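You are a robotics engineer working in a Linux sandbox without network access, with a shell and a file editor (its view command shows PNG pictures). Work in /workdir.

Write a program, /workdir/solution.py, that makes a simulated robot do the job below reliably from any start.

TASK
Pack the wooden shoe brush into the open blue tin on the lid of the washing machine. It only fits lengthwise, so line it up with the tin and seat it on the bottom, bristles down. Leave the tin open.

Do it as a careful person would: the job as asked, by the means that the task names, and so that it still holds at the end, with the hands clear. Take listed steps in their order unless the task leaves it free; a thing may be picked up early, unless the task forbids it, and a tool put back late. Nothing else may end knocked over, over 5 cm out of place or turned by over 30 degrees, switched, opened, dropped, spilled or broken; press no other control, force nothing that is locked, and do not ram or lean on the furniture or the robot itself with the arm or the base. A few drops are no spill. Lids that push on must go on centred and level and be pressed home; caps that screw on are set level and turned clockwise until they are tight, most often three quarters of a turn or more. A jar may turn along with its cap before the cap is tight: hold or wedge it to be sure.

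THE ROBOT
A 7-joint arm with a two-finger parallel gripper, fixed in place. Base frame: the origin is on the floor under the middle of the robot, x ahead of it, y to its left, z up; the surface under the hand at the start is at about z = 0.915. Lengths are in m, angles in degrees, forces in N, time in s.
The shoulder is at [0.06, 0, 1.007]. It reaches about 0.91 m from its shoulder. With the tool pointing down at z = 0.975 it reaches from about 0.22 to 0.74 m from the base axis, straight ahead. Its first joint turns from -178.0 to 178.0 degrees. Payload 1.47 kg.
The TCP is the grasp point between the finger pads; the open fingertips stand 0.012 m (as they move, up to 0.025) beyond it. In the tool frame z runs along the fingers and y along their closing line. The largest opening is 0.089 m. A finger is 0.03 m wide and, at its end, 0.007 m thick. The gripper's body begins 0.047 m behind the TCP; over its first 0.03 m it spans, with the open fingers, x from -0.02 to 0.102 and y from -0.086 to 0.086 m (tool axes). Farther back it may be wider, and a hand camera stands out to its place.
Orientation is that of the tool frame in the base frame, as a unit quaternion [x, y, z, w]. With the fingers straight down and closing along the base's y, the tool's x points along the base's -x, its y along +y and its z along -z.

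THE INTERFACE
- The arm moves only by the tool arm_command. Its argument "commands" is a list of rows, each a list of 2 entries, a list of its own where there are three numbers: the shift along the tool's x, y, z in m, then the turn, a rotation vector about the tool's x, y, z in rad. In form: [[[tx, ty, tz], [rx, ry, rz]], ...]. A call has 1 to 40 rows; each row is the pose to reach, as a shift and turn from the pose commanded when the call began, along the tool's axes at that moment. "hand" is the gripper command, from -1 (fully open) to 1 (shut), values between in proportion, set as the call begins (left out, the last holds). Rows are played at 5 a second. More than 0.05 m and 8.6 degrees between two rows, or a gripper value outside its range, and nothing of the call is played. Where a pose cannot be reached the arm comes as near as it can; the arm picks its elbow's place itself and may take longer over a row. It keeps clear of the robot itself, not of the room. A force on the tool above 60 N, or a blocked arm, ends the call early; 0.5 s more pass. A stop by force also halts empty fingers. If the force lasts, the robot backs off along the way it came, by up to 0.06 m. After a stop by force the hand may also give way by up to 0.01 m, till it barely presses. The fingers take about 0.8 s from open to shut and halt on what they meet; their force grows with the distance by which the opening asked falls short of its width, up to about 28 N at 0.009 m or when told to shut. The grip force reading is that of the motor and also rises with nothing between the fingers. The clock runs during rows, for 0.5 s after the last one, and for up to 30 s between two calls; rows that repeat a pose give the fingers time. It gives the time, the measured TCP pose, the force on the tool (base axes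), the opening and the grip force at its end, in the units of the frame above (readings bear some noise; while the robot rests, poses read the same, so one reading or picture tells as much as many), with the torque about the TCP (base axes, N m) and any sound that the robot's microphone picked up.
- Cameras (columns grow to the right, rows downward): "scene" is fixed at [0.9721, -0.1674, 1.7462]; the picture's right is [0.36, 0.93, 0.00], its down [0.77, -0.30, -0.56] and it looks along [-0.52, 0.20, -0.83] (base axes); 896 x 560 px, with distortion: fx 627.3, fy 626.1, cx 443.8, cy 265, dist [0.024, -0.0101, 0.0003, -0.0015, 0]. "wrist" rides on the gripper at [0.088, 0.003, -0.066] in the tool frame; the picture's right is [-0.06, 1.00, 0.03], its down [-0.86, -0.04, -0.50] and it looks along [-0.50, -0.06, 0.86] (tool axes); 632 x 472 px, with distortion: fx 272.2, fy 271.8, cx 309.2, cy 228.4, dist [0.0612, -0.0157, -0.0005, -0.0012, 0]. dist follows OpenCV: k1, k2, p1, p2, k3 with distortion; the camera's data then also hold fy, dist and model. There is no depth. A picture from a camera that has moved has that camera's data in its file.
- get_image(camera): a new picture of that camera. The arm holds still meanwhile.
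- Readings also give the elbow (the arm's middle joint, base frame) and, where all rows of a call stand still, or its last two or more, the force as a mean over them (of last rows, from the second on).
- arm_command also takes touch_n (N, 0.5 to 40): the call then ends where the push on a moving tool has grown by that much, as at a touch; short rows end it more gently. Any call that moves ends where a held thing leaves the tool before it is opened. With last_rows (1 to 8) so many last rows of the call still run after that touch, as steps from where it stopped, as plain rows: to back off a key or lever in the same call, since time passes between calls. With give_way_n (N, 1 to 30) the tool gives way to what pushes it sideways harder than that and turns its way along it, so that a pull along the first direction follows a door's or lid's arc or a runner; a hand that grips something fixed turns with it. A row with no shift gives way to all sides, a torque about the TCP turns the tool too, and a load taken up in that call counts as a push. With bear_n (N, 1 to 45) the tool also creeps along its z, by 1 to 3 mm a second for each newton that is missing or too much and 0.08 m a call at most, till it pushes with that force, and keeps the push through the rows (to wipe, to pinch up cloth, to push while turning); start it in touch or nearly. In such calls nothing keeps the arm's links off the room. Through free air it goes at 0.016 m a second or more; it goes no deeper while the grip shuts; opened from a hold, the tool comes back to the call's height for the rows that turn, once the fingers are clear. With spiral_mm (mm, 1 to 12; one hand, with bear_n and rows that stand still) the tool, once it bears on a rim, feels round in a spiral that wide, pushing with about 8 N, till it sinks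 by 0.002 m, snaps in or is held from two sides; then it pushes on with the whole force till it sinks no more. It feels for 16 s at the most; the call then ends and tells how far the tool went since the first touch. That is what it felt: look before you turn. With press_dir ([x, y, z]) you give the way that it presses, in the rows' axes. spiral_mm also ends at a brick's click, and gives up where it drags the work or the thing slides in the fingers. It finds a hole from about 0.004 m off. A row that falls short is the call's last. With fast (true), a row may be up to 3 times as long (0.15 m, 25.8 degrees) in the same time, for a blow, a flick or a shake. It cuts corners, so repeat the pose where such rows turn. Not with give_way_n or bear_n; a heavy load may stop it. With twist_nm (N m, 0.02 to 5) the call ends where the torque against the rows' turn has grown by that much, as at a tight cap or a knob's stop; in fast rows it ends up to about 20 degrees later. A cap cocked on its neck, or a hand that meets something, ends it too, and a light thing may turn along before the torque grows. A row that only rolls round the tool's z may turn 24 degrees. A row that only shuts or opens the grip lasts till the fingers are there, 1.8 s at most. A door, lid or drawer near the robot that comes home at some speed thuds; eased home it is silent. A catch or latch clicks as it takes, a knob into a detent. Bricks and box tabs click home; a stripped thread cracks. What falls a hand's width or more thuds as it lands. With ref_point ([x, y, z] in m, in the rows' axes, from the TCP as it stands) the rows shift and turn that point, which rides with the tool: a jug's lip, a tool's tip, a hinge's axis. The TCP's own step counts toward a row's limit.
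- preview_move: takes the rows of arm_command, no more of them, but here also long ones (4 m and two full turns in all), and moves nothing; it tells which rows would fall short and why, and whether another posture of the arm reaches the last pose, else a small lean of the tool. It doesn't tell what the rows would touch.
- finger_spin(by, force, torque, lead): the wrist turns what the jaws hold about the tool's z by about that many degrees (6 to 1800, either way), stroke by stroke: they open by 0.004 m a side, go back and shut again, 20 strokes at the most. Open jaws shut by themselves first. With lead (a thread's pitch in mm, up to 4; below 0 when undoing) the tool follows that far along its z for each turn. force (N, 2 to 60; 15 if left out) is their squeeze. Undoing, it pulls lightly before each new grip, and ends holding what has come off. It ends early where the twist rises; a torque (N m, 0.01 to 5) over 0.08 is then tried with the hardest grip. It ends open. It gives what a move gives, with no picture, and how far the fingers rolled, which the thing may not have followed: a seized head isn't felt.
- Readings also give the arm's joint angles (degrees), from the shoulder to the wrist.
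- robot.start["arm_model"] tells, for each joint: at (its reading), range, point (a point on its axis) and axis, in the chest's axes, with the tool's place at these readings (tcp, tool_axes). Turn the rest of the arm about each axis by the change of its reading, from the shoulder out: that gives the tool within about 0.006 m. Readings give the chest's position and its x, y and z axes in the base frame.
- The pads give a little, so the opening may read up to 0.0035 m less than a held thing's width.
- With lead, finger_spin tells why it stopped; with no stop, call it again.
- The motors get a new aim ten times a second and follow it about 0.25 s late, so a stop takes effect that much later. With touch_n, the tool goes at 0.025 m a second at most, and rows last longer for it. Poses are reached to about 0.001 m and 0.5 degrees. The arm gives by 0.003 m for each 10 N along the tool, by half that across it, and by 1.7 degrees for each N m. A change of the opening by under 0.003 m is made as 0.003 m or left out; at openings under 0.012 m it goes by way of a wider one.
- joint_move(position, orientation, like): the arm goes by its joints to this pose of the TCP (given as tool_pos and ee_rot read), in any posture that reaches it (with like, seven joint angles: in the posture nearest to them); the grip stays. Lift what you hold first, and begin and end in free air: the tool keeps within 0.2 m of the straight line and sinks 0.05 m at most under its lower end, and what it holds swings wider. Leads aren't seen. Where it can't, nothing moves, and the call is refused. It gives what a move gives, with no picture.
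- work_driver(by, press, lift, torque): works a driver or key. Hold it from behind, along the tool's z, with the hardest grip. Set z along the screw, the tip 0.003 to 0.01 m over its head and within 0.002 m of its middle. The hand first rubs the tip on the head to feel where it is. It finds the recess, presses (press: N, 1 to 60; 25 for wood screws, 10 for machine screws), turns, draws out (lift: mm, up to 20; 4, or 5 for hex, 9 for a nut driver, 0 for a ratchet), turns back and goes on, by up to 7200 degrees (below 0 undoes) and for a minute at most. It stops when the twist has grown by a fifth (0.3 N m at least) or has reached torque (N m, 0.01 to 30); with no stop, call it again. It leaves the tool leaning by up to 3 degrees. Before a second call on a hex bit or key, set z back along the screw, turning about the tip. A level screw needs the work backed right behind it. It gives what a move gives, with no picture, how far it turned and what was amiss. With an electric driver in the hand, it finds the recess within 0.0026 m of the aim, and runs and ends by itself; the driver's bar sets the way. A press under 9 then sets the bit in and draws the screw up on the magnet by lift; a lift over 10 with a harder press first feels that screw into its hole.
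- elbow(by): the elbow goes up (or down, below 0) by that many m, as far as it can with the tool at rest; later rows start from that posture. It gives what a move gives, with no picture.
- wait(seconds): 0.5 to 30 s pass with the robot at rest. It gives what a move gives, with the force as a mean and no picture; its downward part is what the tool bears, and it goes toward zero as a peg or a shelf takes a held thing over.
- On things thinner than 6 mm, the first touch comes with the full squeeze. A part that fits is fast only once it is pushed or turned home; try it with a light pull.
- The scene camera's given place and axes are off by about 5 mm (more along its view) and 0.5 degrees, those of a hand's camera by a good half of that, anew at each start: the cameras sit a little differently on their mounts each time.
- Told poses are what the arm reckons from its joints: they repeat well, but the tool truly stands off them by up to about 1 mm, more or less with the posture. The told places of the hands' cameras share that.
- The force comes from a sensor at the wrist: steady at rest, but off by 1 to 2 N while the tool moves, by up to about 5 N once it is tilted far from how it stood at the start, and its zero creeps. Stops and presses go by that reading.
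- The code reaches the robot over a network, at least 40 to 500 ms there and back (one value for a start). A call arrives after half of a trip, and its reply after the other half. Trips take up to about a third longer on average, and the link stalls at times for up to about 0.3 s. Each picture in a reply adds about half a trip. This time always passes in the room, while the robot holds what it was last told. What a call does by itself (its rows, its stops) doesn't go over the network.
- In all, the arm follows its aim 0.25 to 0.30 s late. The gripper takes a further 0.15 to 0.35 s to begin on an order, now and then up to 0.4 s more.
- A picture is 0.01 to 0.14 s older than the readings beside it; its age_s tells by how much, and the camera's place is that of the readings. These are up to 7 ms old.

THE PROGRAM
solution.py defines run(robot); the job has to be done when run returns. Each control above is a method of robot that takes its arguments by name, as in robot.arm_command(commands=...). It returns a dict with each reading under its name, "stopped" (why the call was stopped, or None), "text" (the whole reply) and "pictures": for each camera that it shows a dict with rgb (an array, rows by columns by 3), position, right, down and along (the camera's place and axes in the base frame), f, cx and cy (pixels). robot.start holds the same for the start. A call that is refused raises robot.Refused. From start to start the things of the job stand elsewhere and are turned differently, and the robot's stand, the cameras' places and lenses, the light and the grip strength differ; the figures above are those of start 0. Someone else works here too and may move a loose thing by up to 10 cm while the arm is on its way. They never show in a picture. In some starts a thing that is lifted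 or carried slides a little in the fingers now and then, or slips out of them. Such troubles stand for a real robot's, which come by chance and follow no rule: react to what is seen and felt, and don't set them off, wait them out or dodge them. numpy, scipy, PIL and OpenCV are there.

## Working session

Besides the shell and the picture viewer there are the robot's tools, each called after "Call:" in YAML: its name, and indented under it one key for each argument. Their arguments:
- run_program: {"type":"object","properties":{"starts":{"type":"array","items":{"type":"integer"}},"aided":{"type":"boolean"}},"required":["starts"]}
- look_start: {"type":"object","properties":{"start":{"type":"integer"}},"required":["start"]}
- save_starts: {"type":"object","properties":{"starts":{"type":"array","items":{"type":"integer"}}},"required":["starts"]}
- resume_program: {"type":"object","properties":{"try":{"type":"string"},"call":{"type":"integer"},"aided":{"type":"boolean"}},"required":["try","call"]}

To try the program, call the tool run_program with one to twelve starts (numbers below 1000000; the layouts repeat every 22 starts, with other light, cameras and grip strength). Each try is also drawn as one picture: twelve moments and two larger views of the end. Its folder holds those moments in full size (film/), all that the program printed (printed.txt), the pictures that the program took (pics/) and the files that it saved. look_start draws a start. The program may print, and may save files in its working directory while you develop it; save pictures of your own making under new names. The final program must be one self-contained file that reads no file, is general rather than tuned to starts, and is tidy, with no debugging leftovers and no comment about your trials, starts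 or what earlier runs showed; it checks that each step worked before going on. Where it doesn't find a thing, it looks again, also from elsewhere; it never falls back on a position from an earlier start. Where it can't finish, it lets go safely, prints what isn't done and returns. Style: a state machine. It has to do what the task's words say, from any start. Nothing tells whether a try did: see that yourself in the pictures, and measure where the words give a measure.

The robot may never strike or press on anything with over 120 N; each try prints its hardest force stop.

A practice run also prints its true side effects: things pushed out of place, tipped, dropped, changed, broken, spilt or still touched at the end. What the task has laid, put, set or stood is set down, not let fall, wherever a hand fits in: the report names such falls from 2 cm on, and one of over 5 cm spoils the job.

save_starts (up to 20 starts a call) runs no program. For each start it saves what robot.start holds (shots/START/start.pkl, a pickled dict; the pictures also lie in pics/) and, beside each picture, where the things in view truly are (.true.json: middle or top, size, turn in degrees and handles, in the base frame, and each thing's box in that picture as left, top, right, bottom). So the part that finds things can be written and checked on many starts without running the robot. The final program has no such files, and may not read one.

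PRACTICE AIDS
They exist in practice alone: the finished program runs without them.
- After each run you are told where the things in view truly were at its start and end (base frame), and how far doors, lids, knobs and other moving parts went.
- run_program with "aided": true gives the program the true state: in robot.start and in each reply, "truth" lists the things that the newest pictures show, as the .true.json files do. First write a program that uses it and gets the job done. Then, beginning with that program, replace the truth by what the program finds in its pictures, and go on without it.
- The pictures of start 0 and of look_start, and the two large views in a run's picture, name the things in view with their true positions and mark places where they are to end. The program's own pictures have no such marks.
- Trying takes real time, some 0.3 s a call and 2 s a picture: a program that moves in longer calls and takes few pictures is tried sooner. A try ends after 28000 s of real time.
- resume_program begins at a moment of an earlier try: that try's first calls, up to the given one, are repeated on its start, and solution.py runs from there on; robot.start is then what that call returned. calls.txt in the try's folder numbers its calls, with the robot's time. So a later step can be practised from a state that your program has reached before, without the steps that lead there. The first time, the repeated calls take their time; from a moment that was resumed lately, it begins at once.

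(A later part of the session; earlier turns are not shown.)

View /tmp/sA.png

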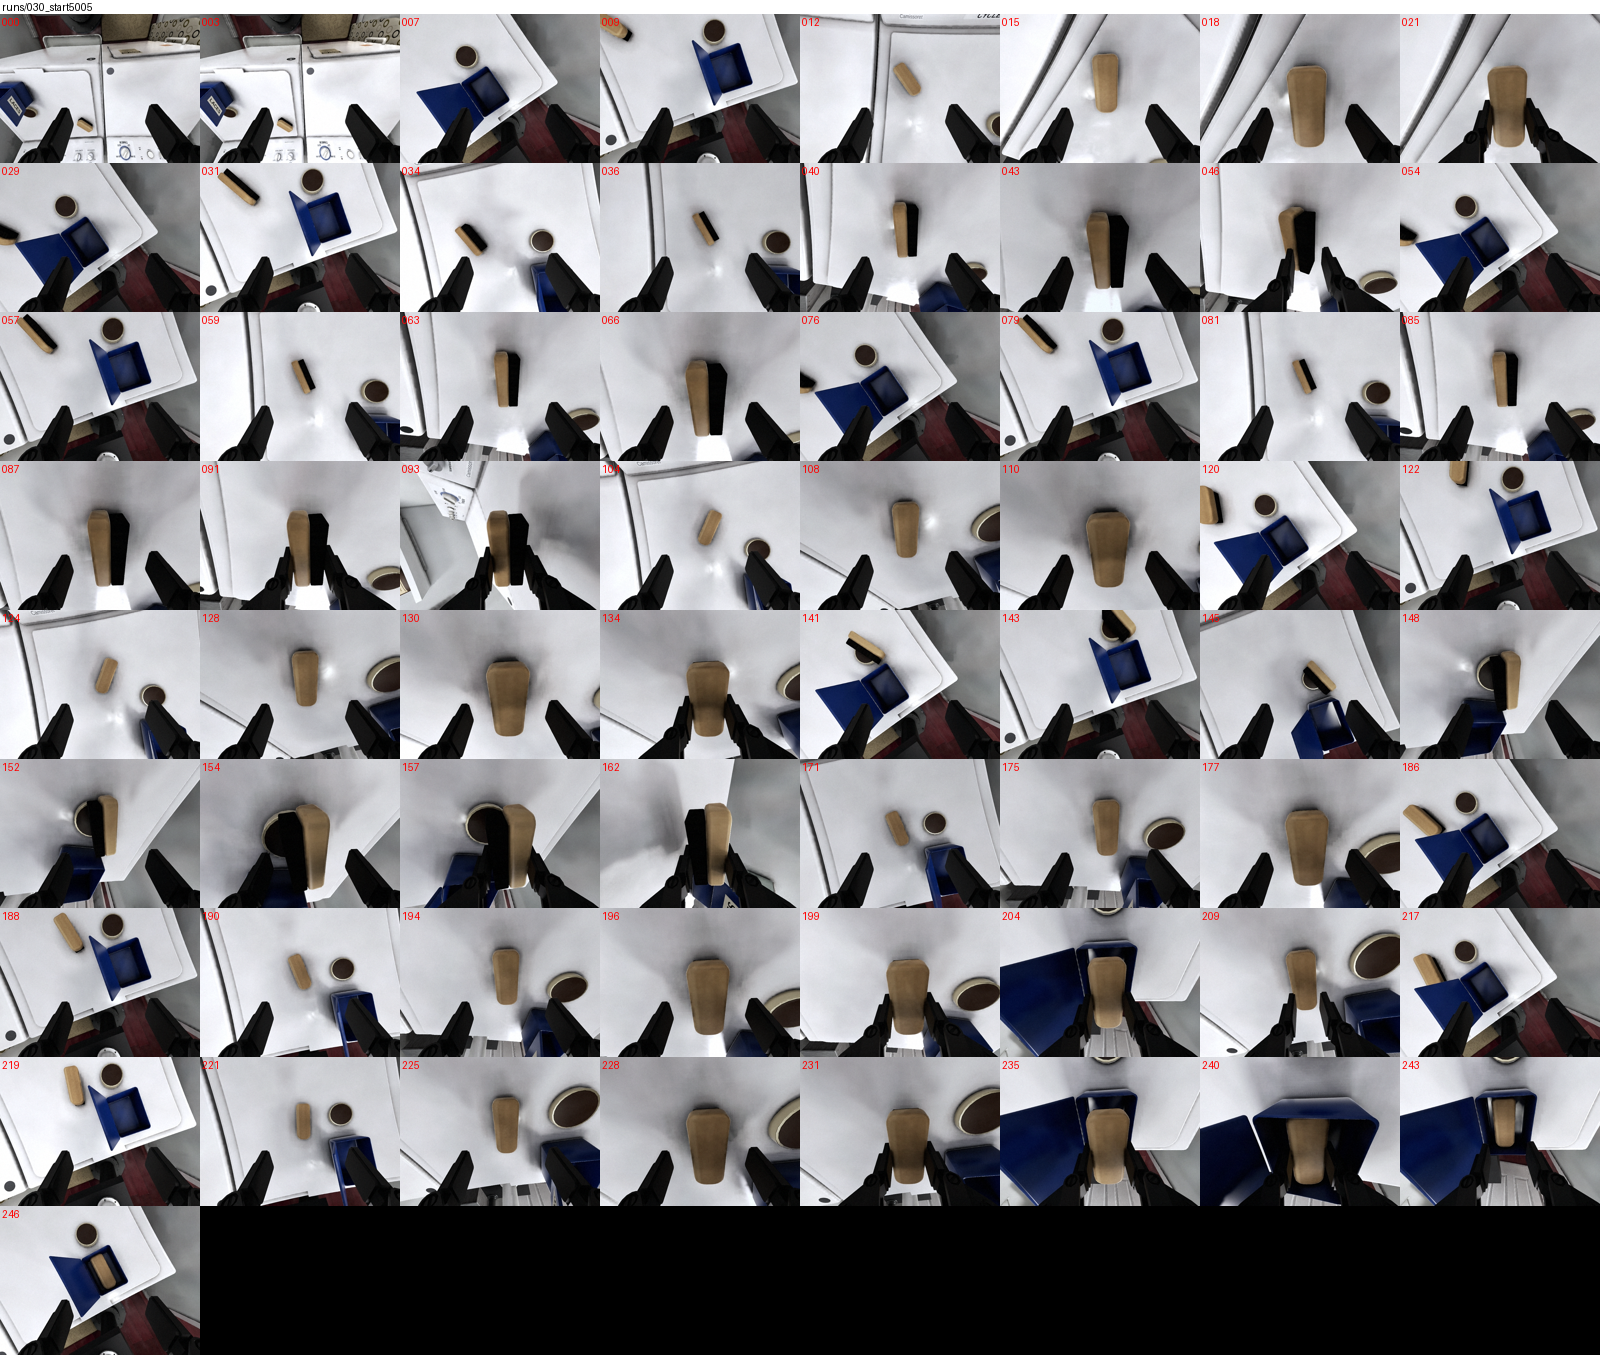

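View /tmp/sB.png

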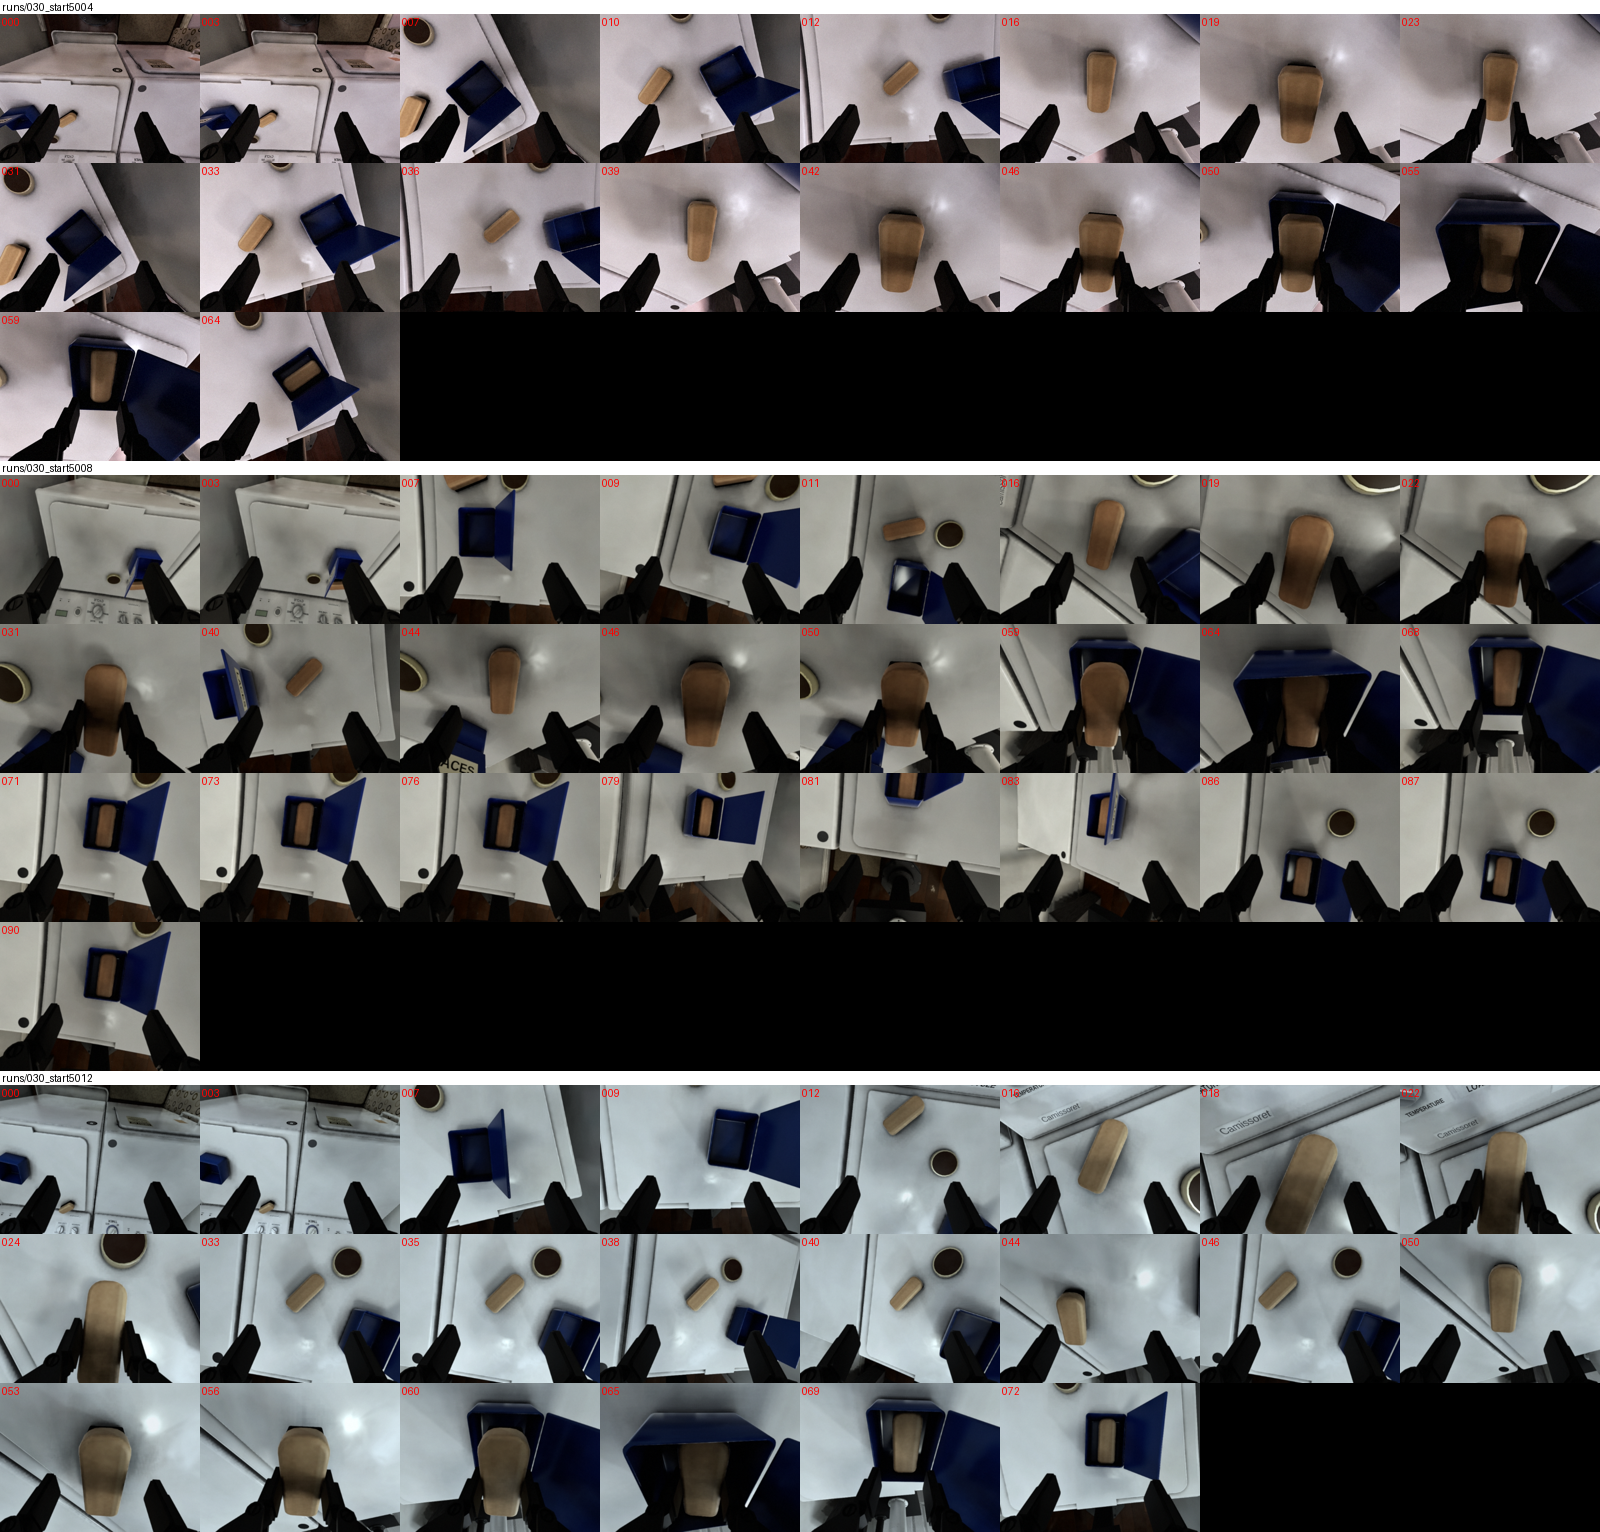

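View /tmp/sC.png

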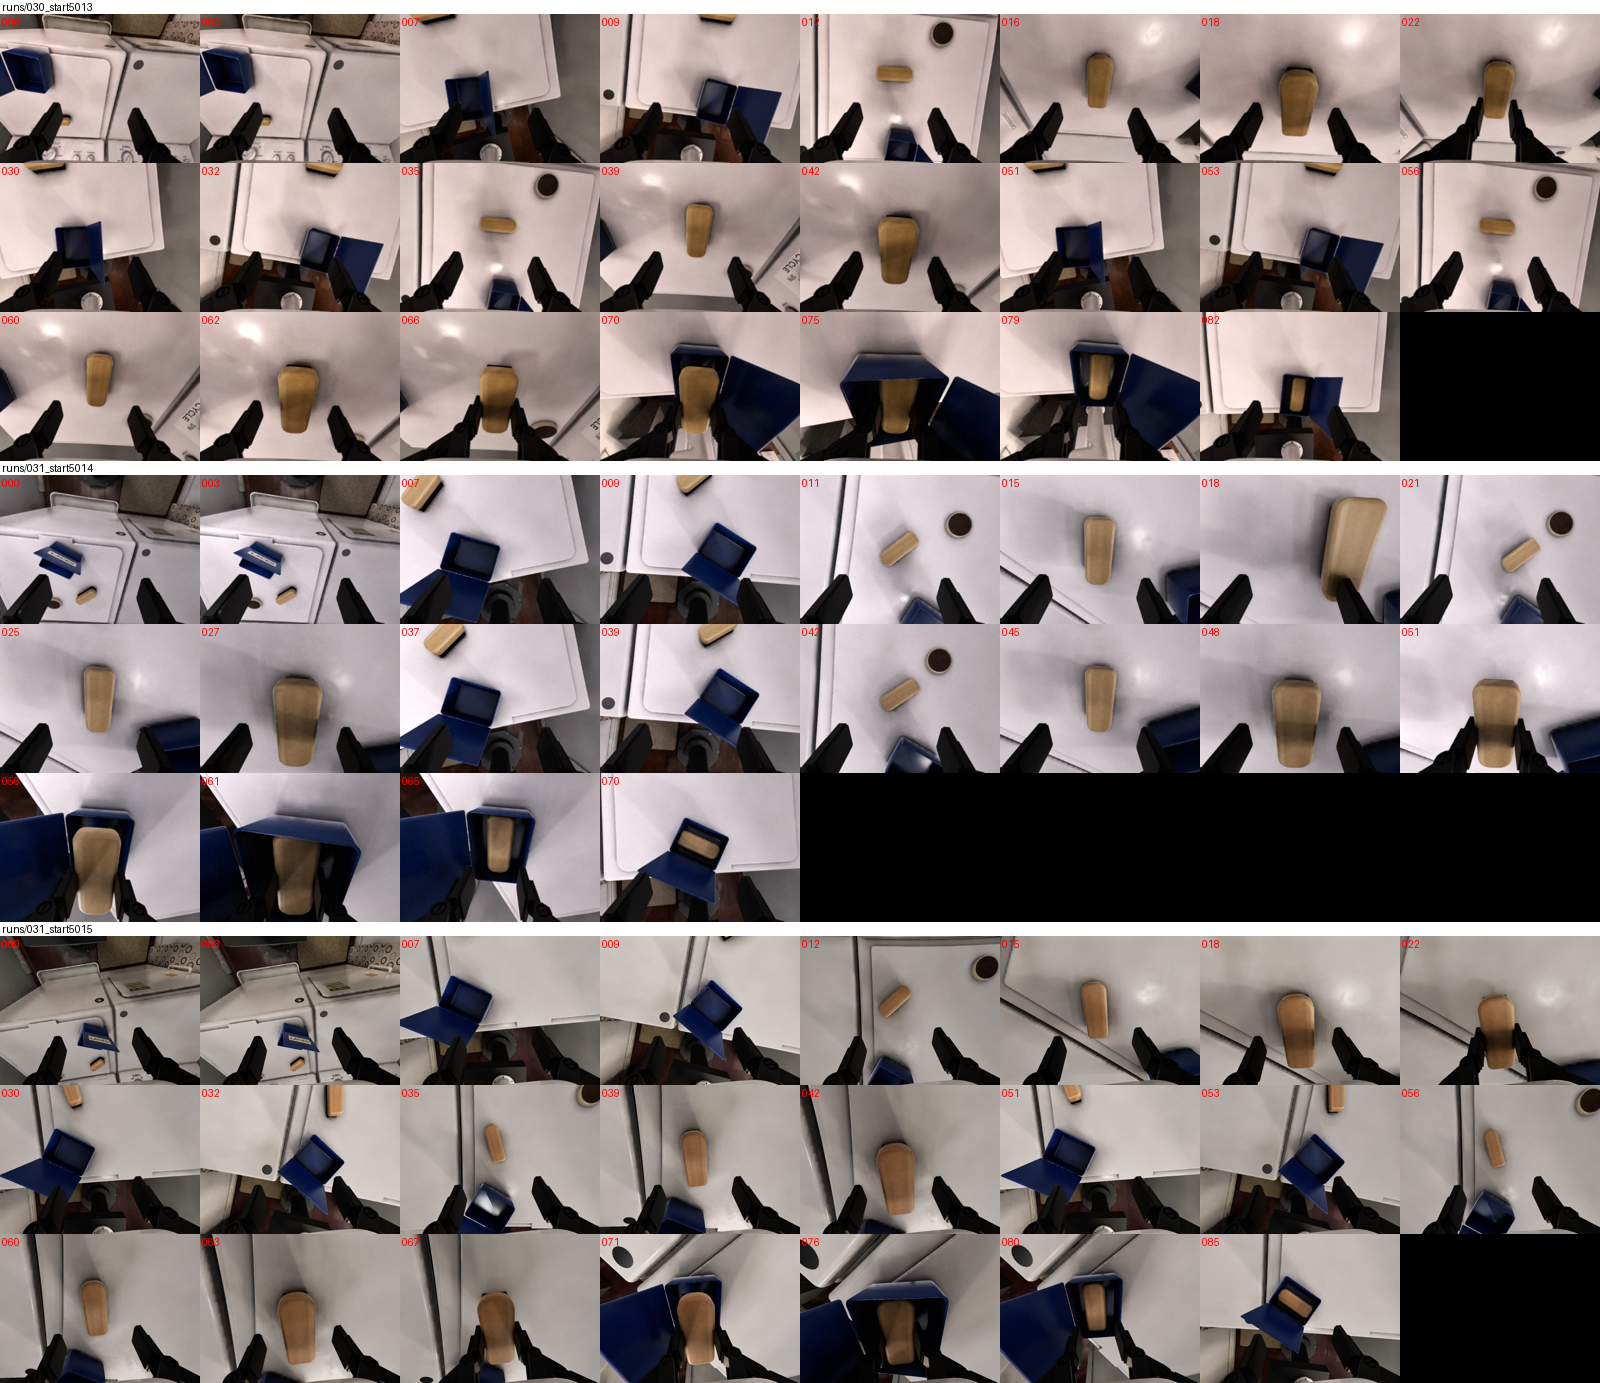

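View /tmp/sD.png

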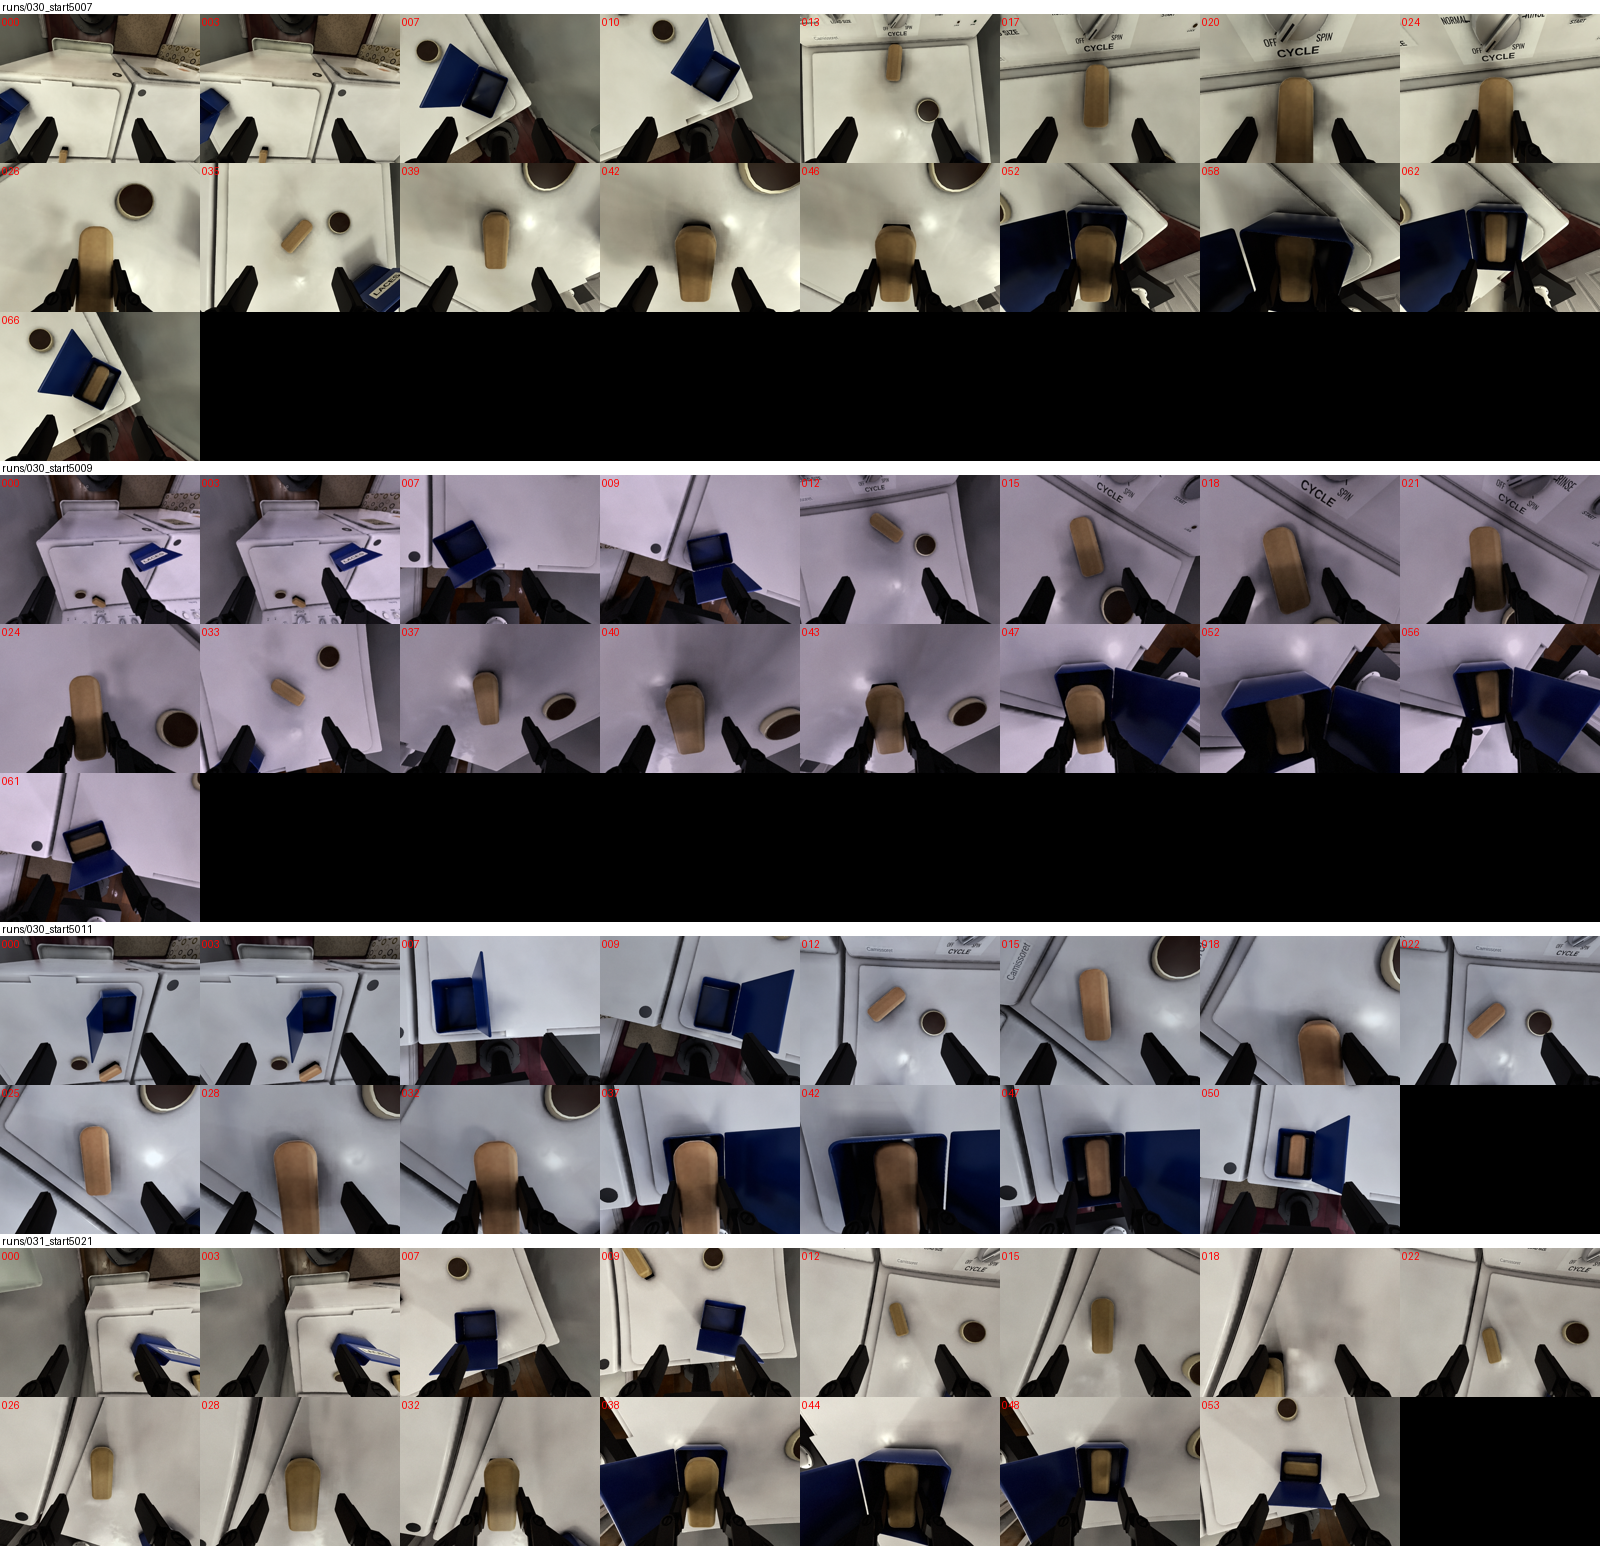

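View /tmp/sE.png

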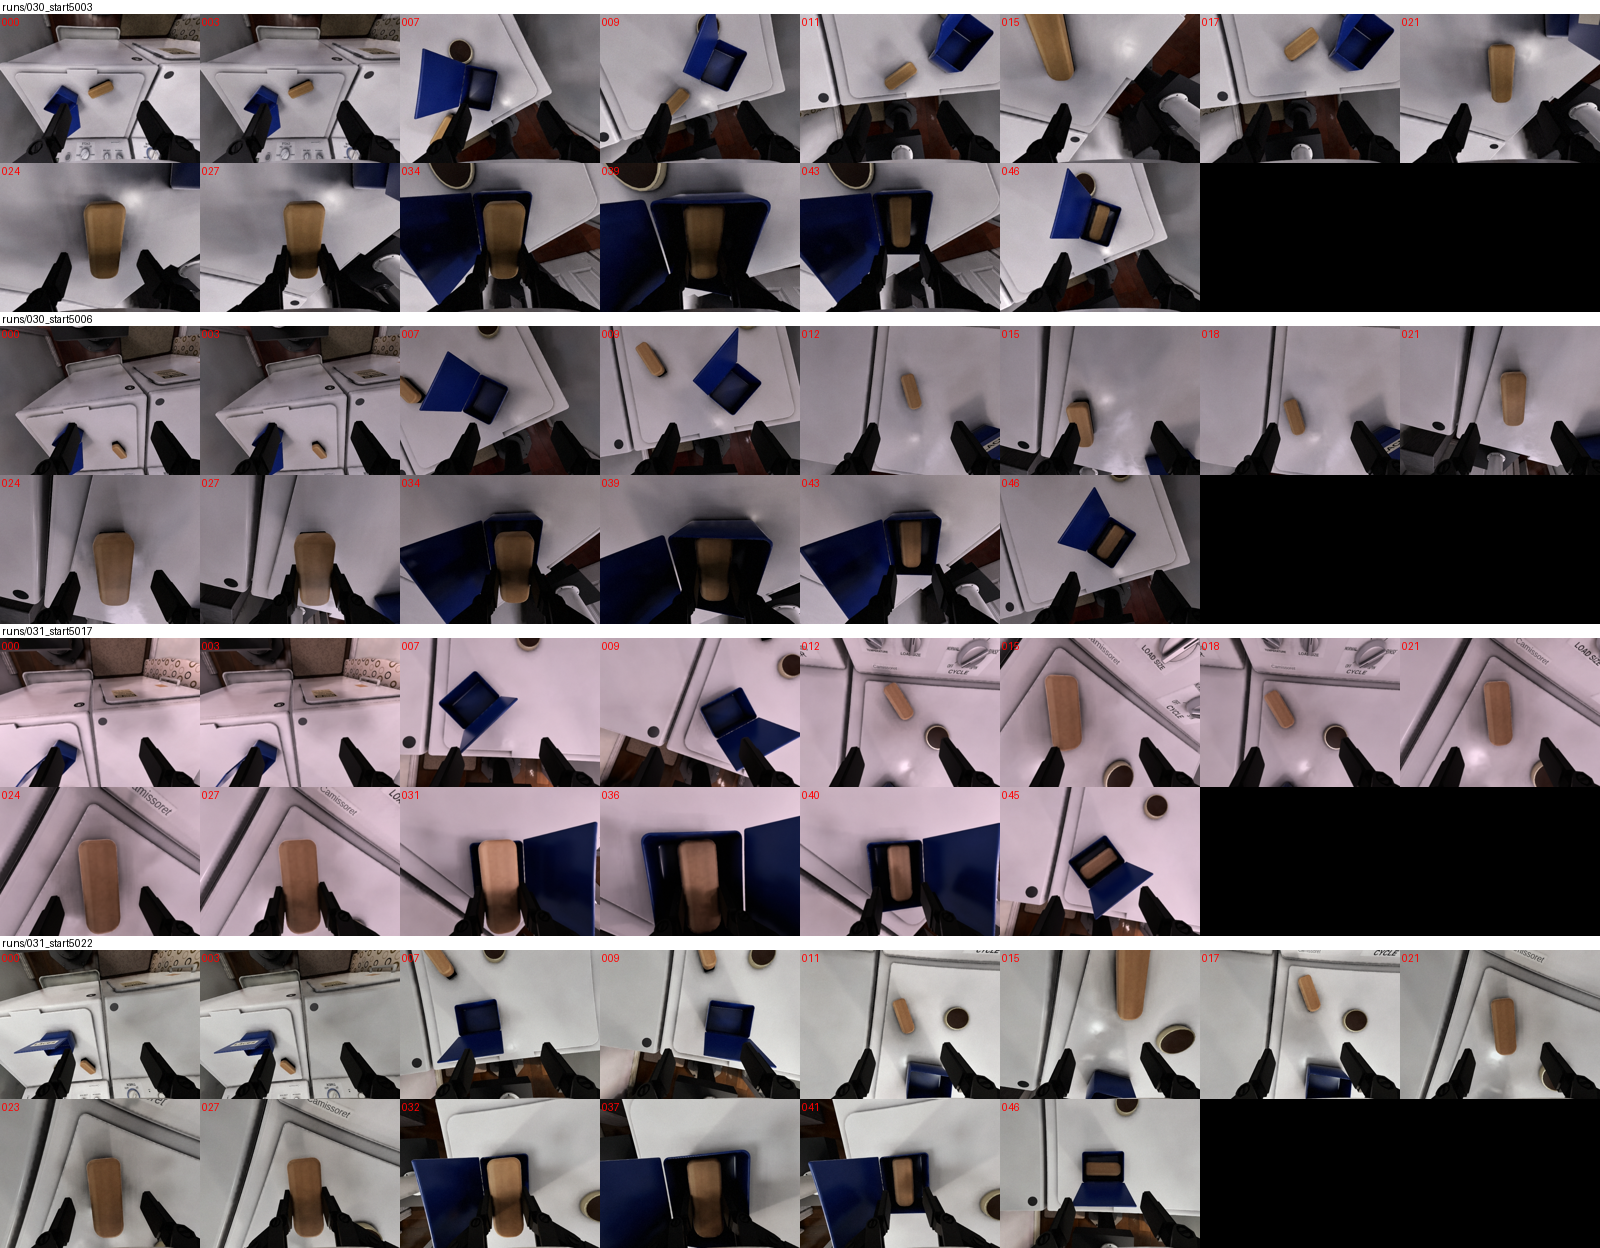

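```bash
cd /workdir; md5sum solution.py runs/031_start5023/solution.py runs/030_start5002/solution.py; python3 -m py_compile solution.py && echo compiles; grep -nE "open\(|imwrite|pickle|truth|np\.(save|load)|print\(|TODO|debug|trial|run 0|start [0-9]" solution.py; head -30 solution.py; grep -n "#" solution.py | head -60
```

```text
4fbd81d3639b1d09fc973d4cf4614db0  solution.py
4fbd81d3639b1d09fc973d4cf4614db0  runs/031_start5023/solution.py
4fbd81d3639b1d09fc973d4cf4614db0  runs/030_start5002/solution.py
compiles
450:        trial = changed(values)
451:        vertices = apply(trial.pose, np.vstack(trial.parts()))
630:        trials = poses @ shift(*moves[:3]) @ turn(*moves[3:] * [[3000], [1500], [1500]])
631:        trial_scores = score(trials)
632:        poses = np.where((trial_scores > scores)[:, None, None], trials, poses)
633:        scores = np.maximum(trial_scores, scores)
1276:        print("Done: the brush lies in the open tin, bristles down.")
1287:        print(f"Not done: the brush is not known to be seated in the tin, because {reason}.")
"""Pack the wooden shoe brush into the open blue tin, lengthwise and bristles down.

Poses are 4x4 matrices in the base frame; lengths are in m and angles in degrees.
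The frames of the brush and of the tin sit in the middle of their undersides, with x
along their length and z up. The tin's hinge is on its +y side.
"""
import copy
import itertools
from collections import Counter
from contextlib import suppress
from dataclasses import dataclass, replace
from functools import lru_cache, partial

import cv2
import numpy as np
from scipy import ndimage
from scipy.optimize import least_squares
from scipy.sparse import csgraph, csr_matrix
from scipy.spatial import ConvexHull, KDTree
from scipy.spatial.transform import Rotation
from scipy.stats import qmc


class Trouble(Exception):
    """A step could not be done."""


class Slipped(Trouble):
    """The brush has left the fingers."""

32:# ---------------------------------------------------------------- geometry
171:# ---------------------------------------------------------------- shapes of the things
195:    lying: int = 0  # its roll within its frame: 0 on its bristles, 90 or -90 on a side, 180 on its back
197:    taper: float = 0.0  # one end is rounder than the other
318:# ---------------------------------------------------------------- vision
606:    warmth = cv2.GaussianBlur(view.rgb[..., 0] - view.rgb[..., 2], (0, 0), 1.5)  # the shade in the tin is bluish
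689:# ---------------------------------------------------------------- the arm's reach and bulk
781:# ---------------------------------------------------------------- planning
785:SEAT = 0.0035  # so far off the middle of the tin, toward the hinge, the fingers have room beside the brush
786:TIPPING_ROLL = 58  # set down with this roll, the brush settles on its next face
977:# ---------------------------------------------------------------- the robot
1034:# ---------------------------------------------------------------- the job
1049:        self.brush = None  # where it lies
1050:        self.tumbled = False  # whether it lies in, on or against the tin
1051:        self.held = None  # the brush in the tool frame, while it is gripped
1052:        self.askew = False  # whether the fingers have caught it across its edges
1074:    # ---- states
1289:    # ---- moving
1338:    # ---- looking
```

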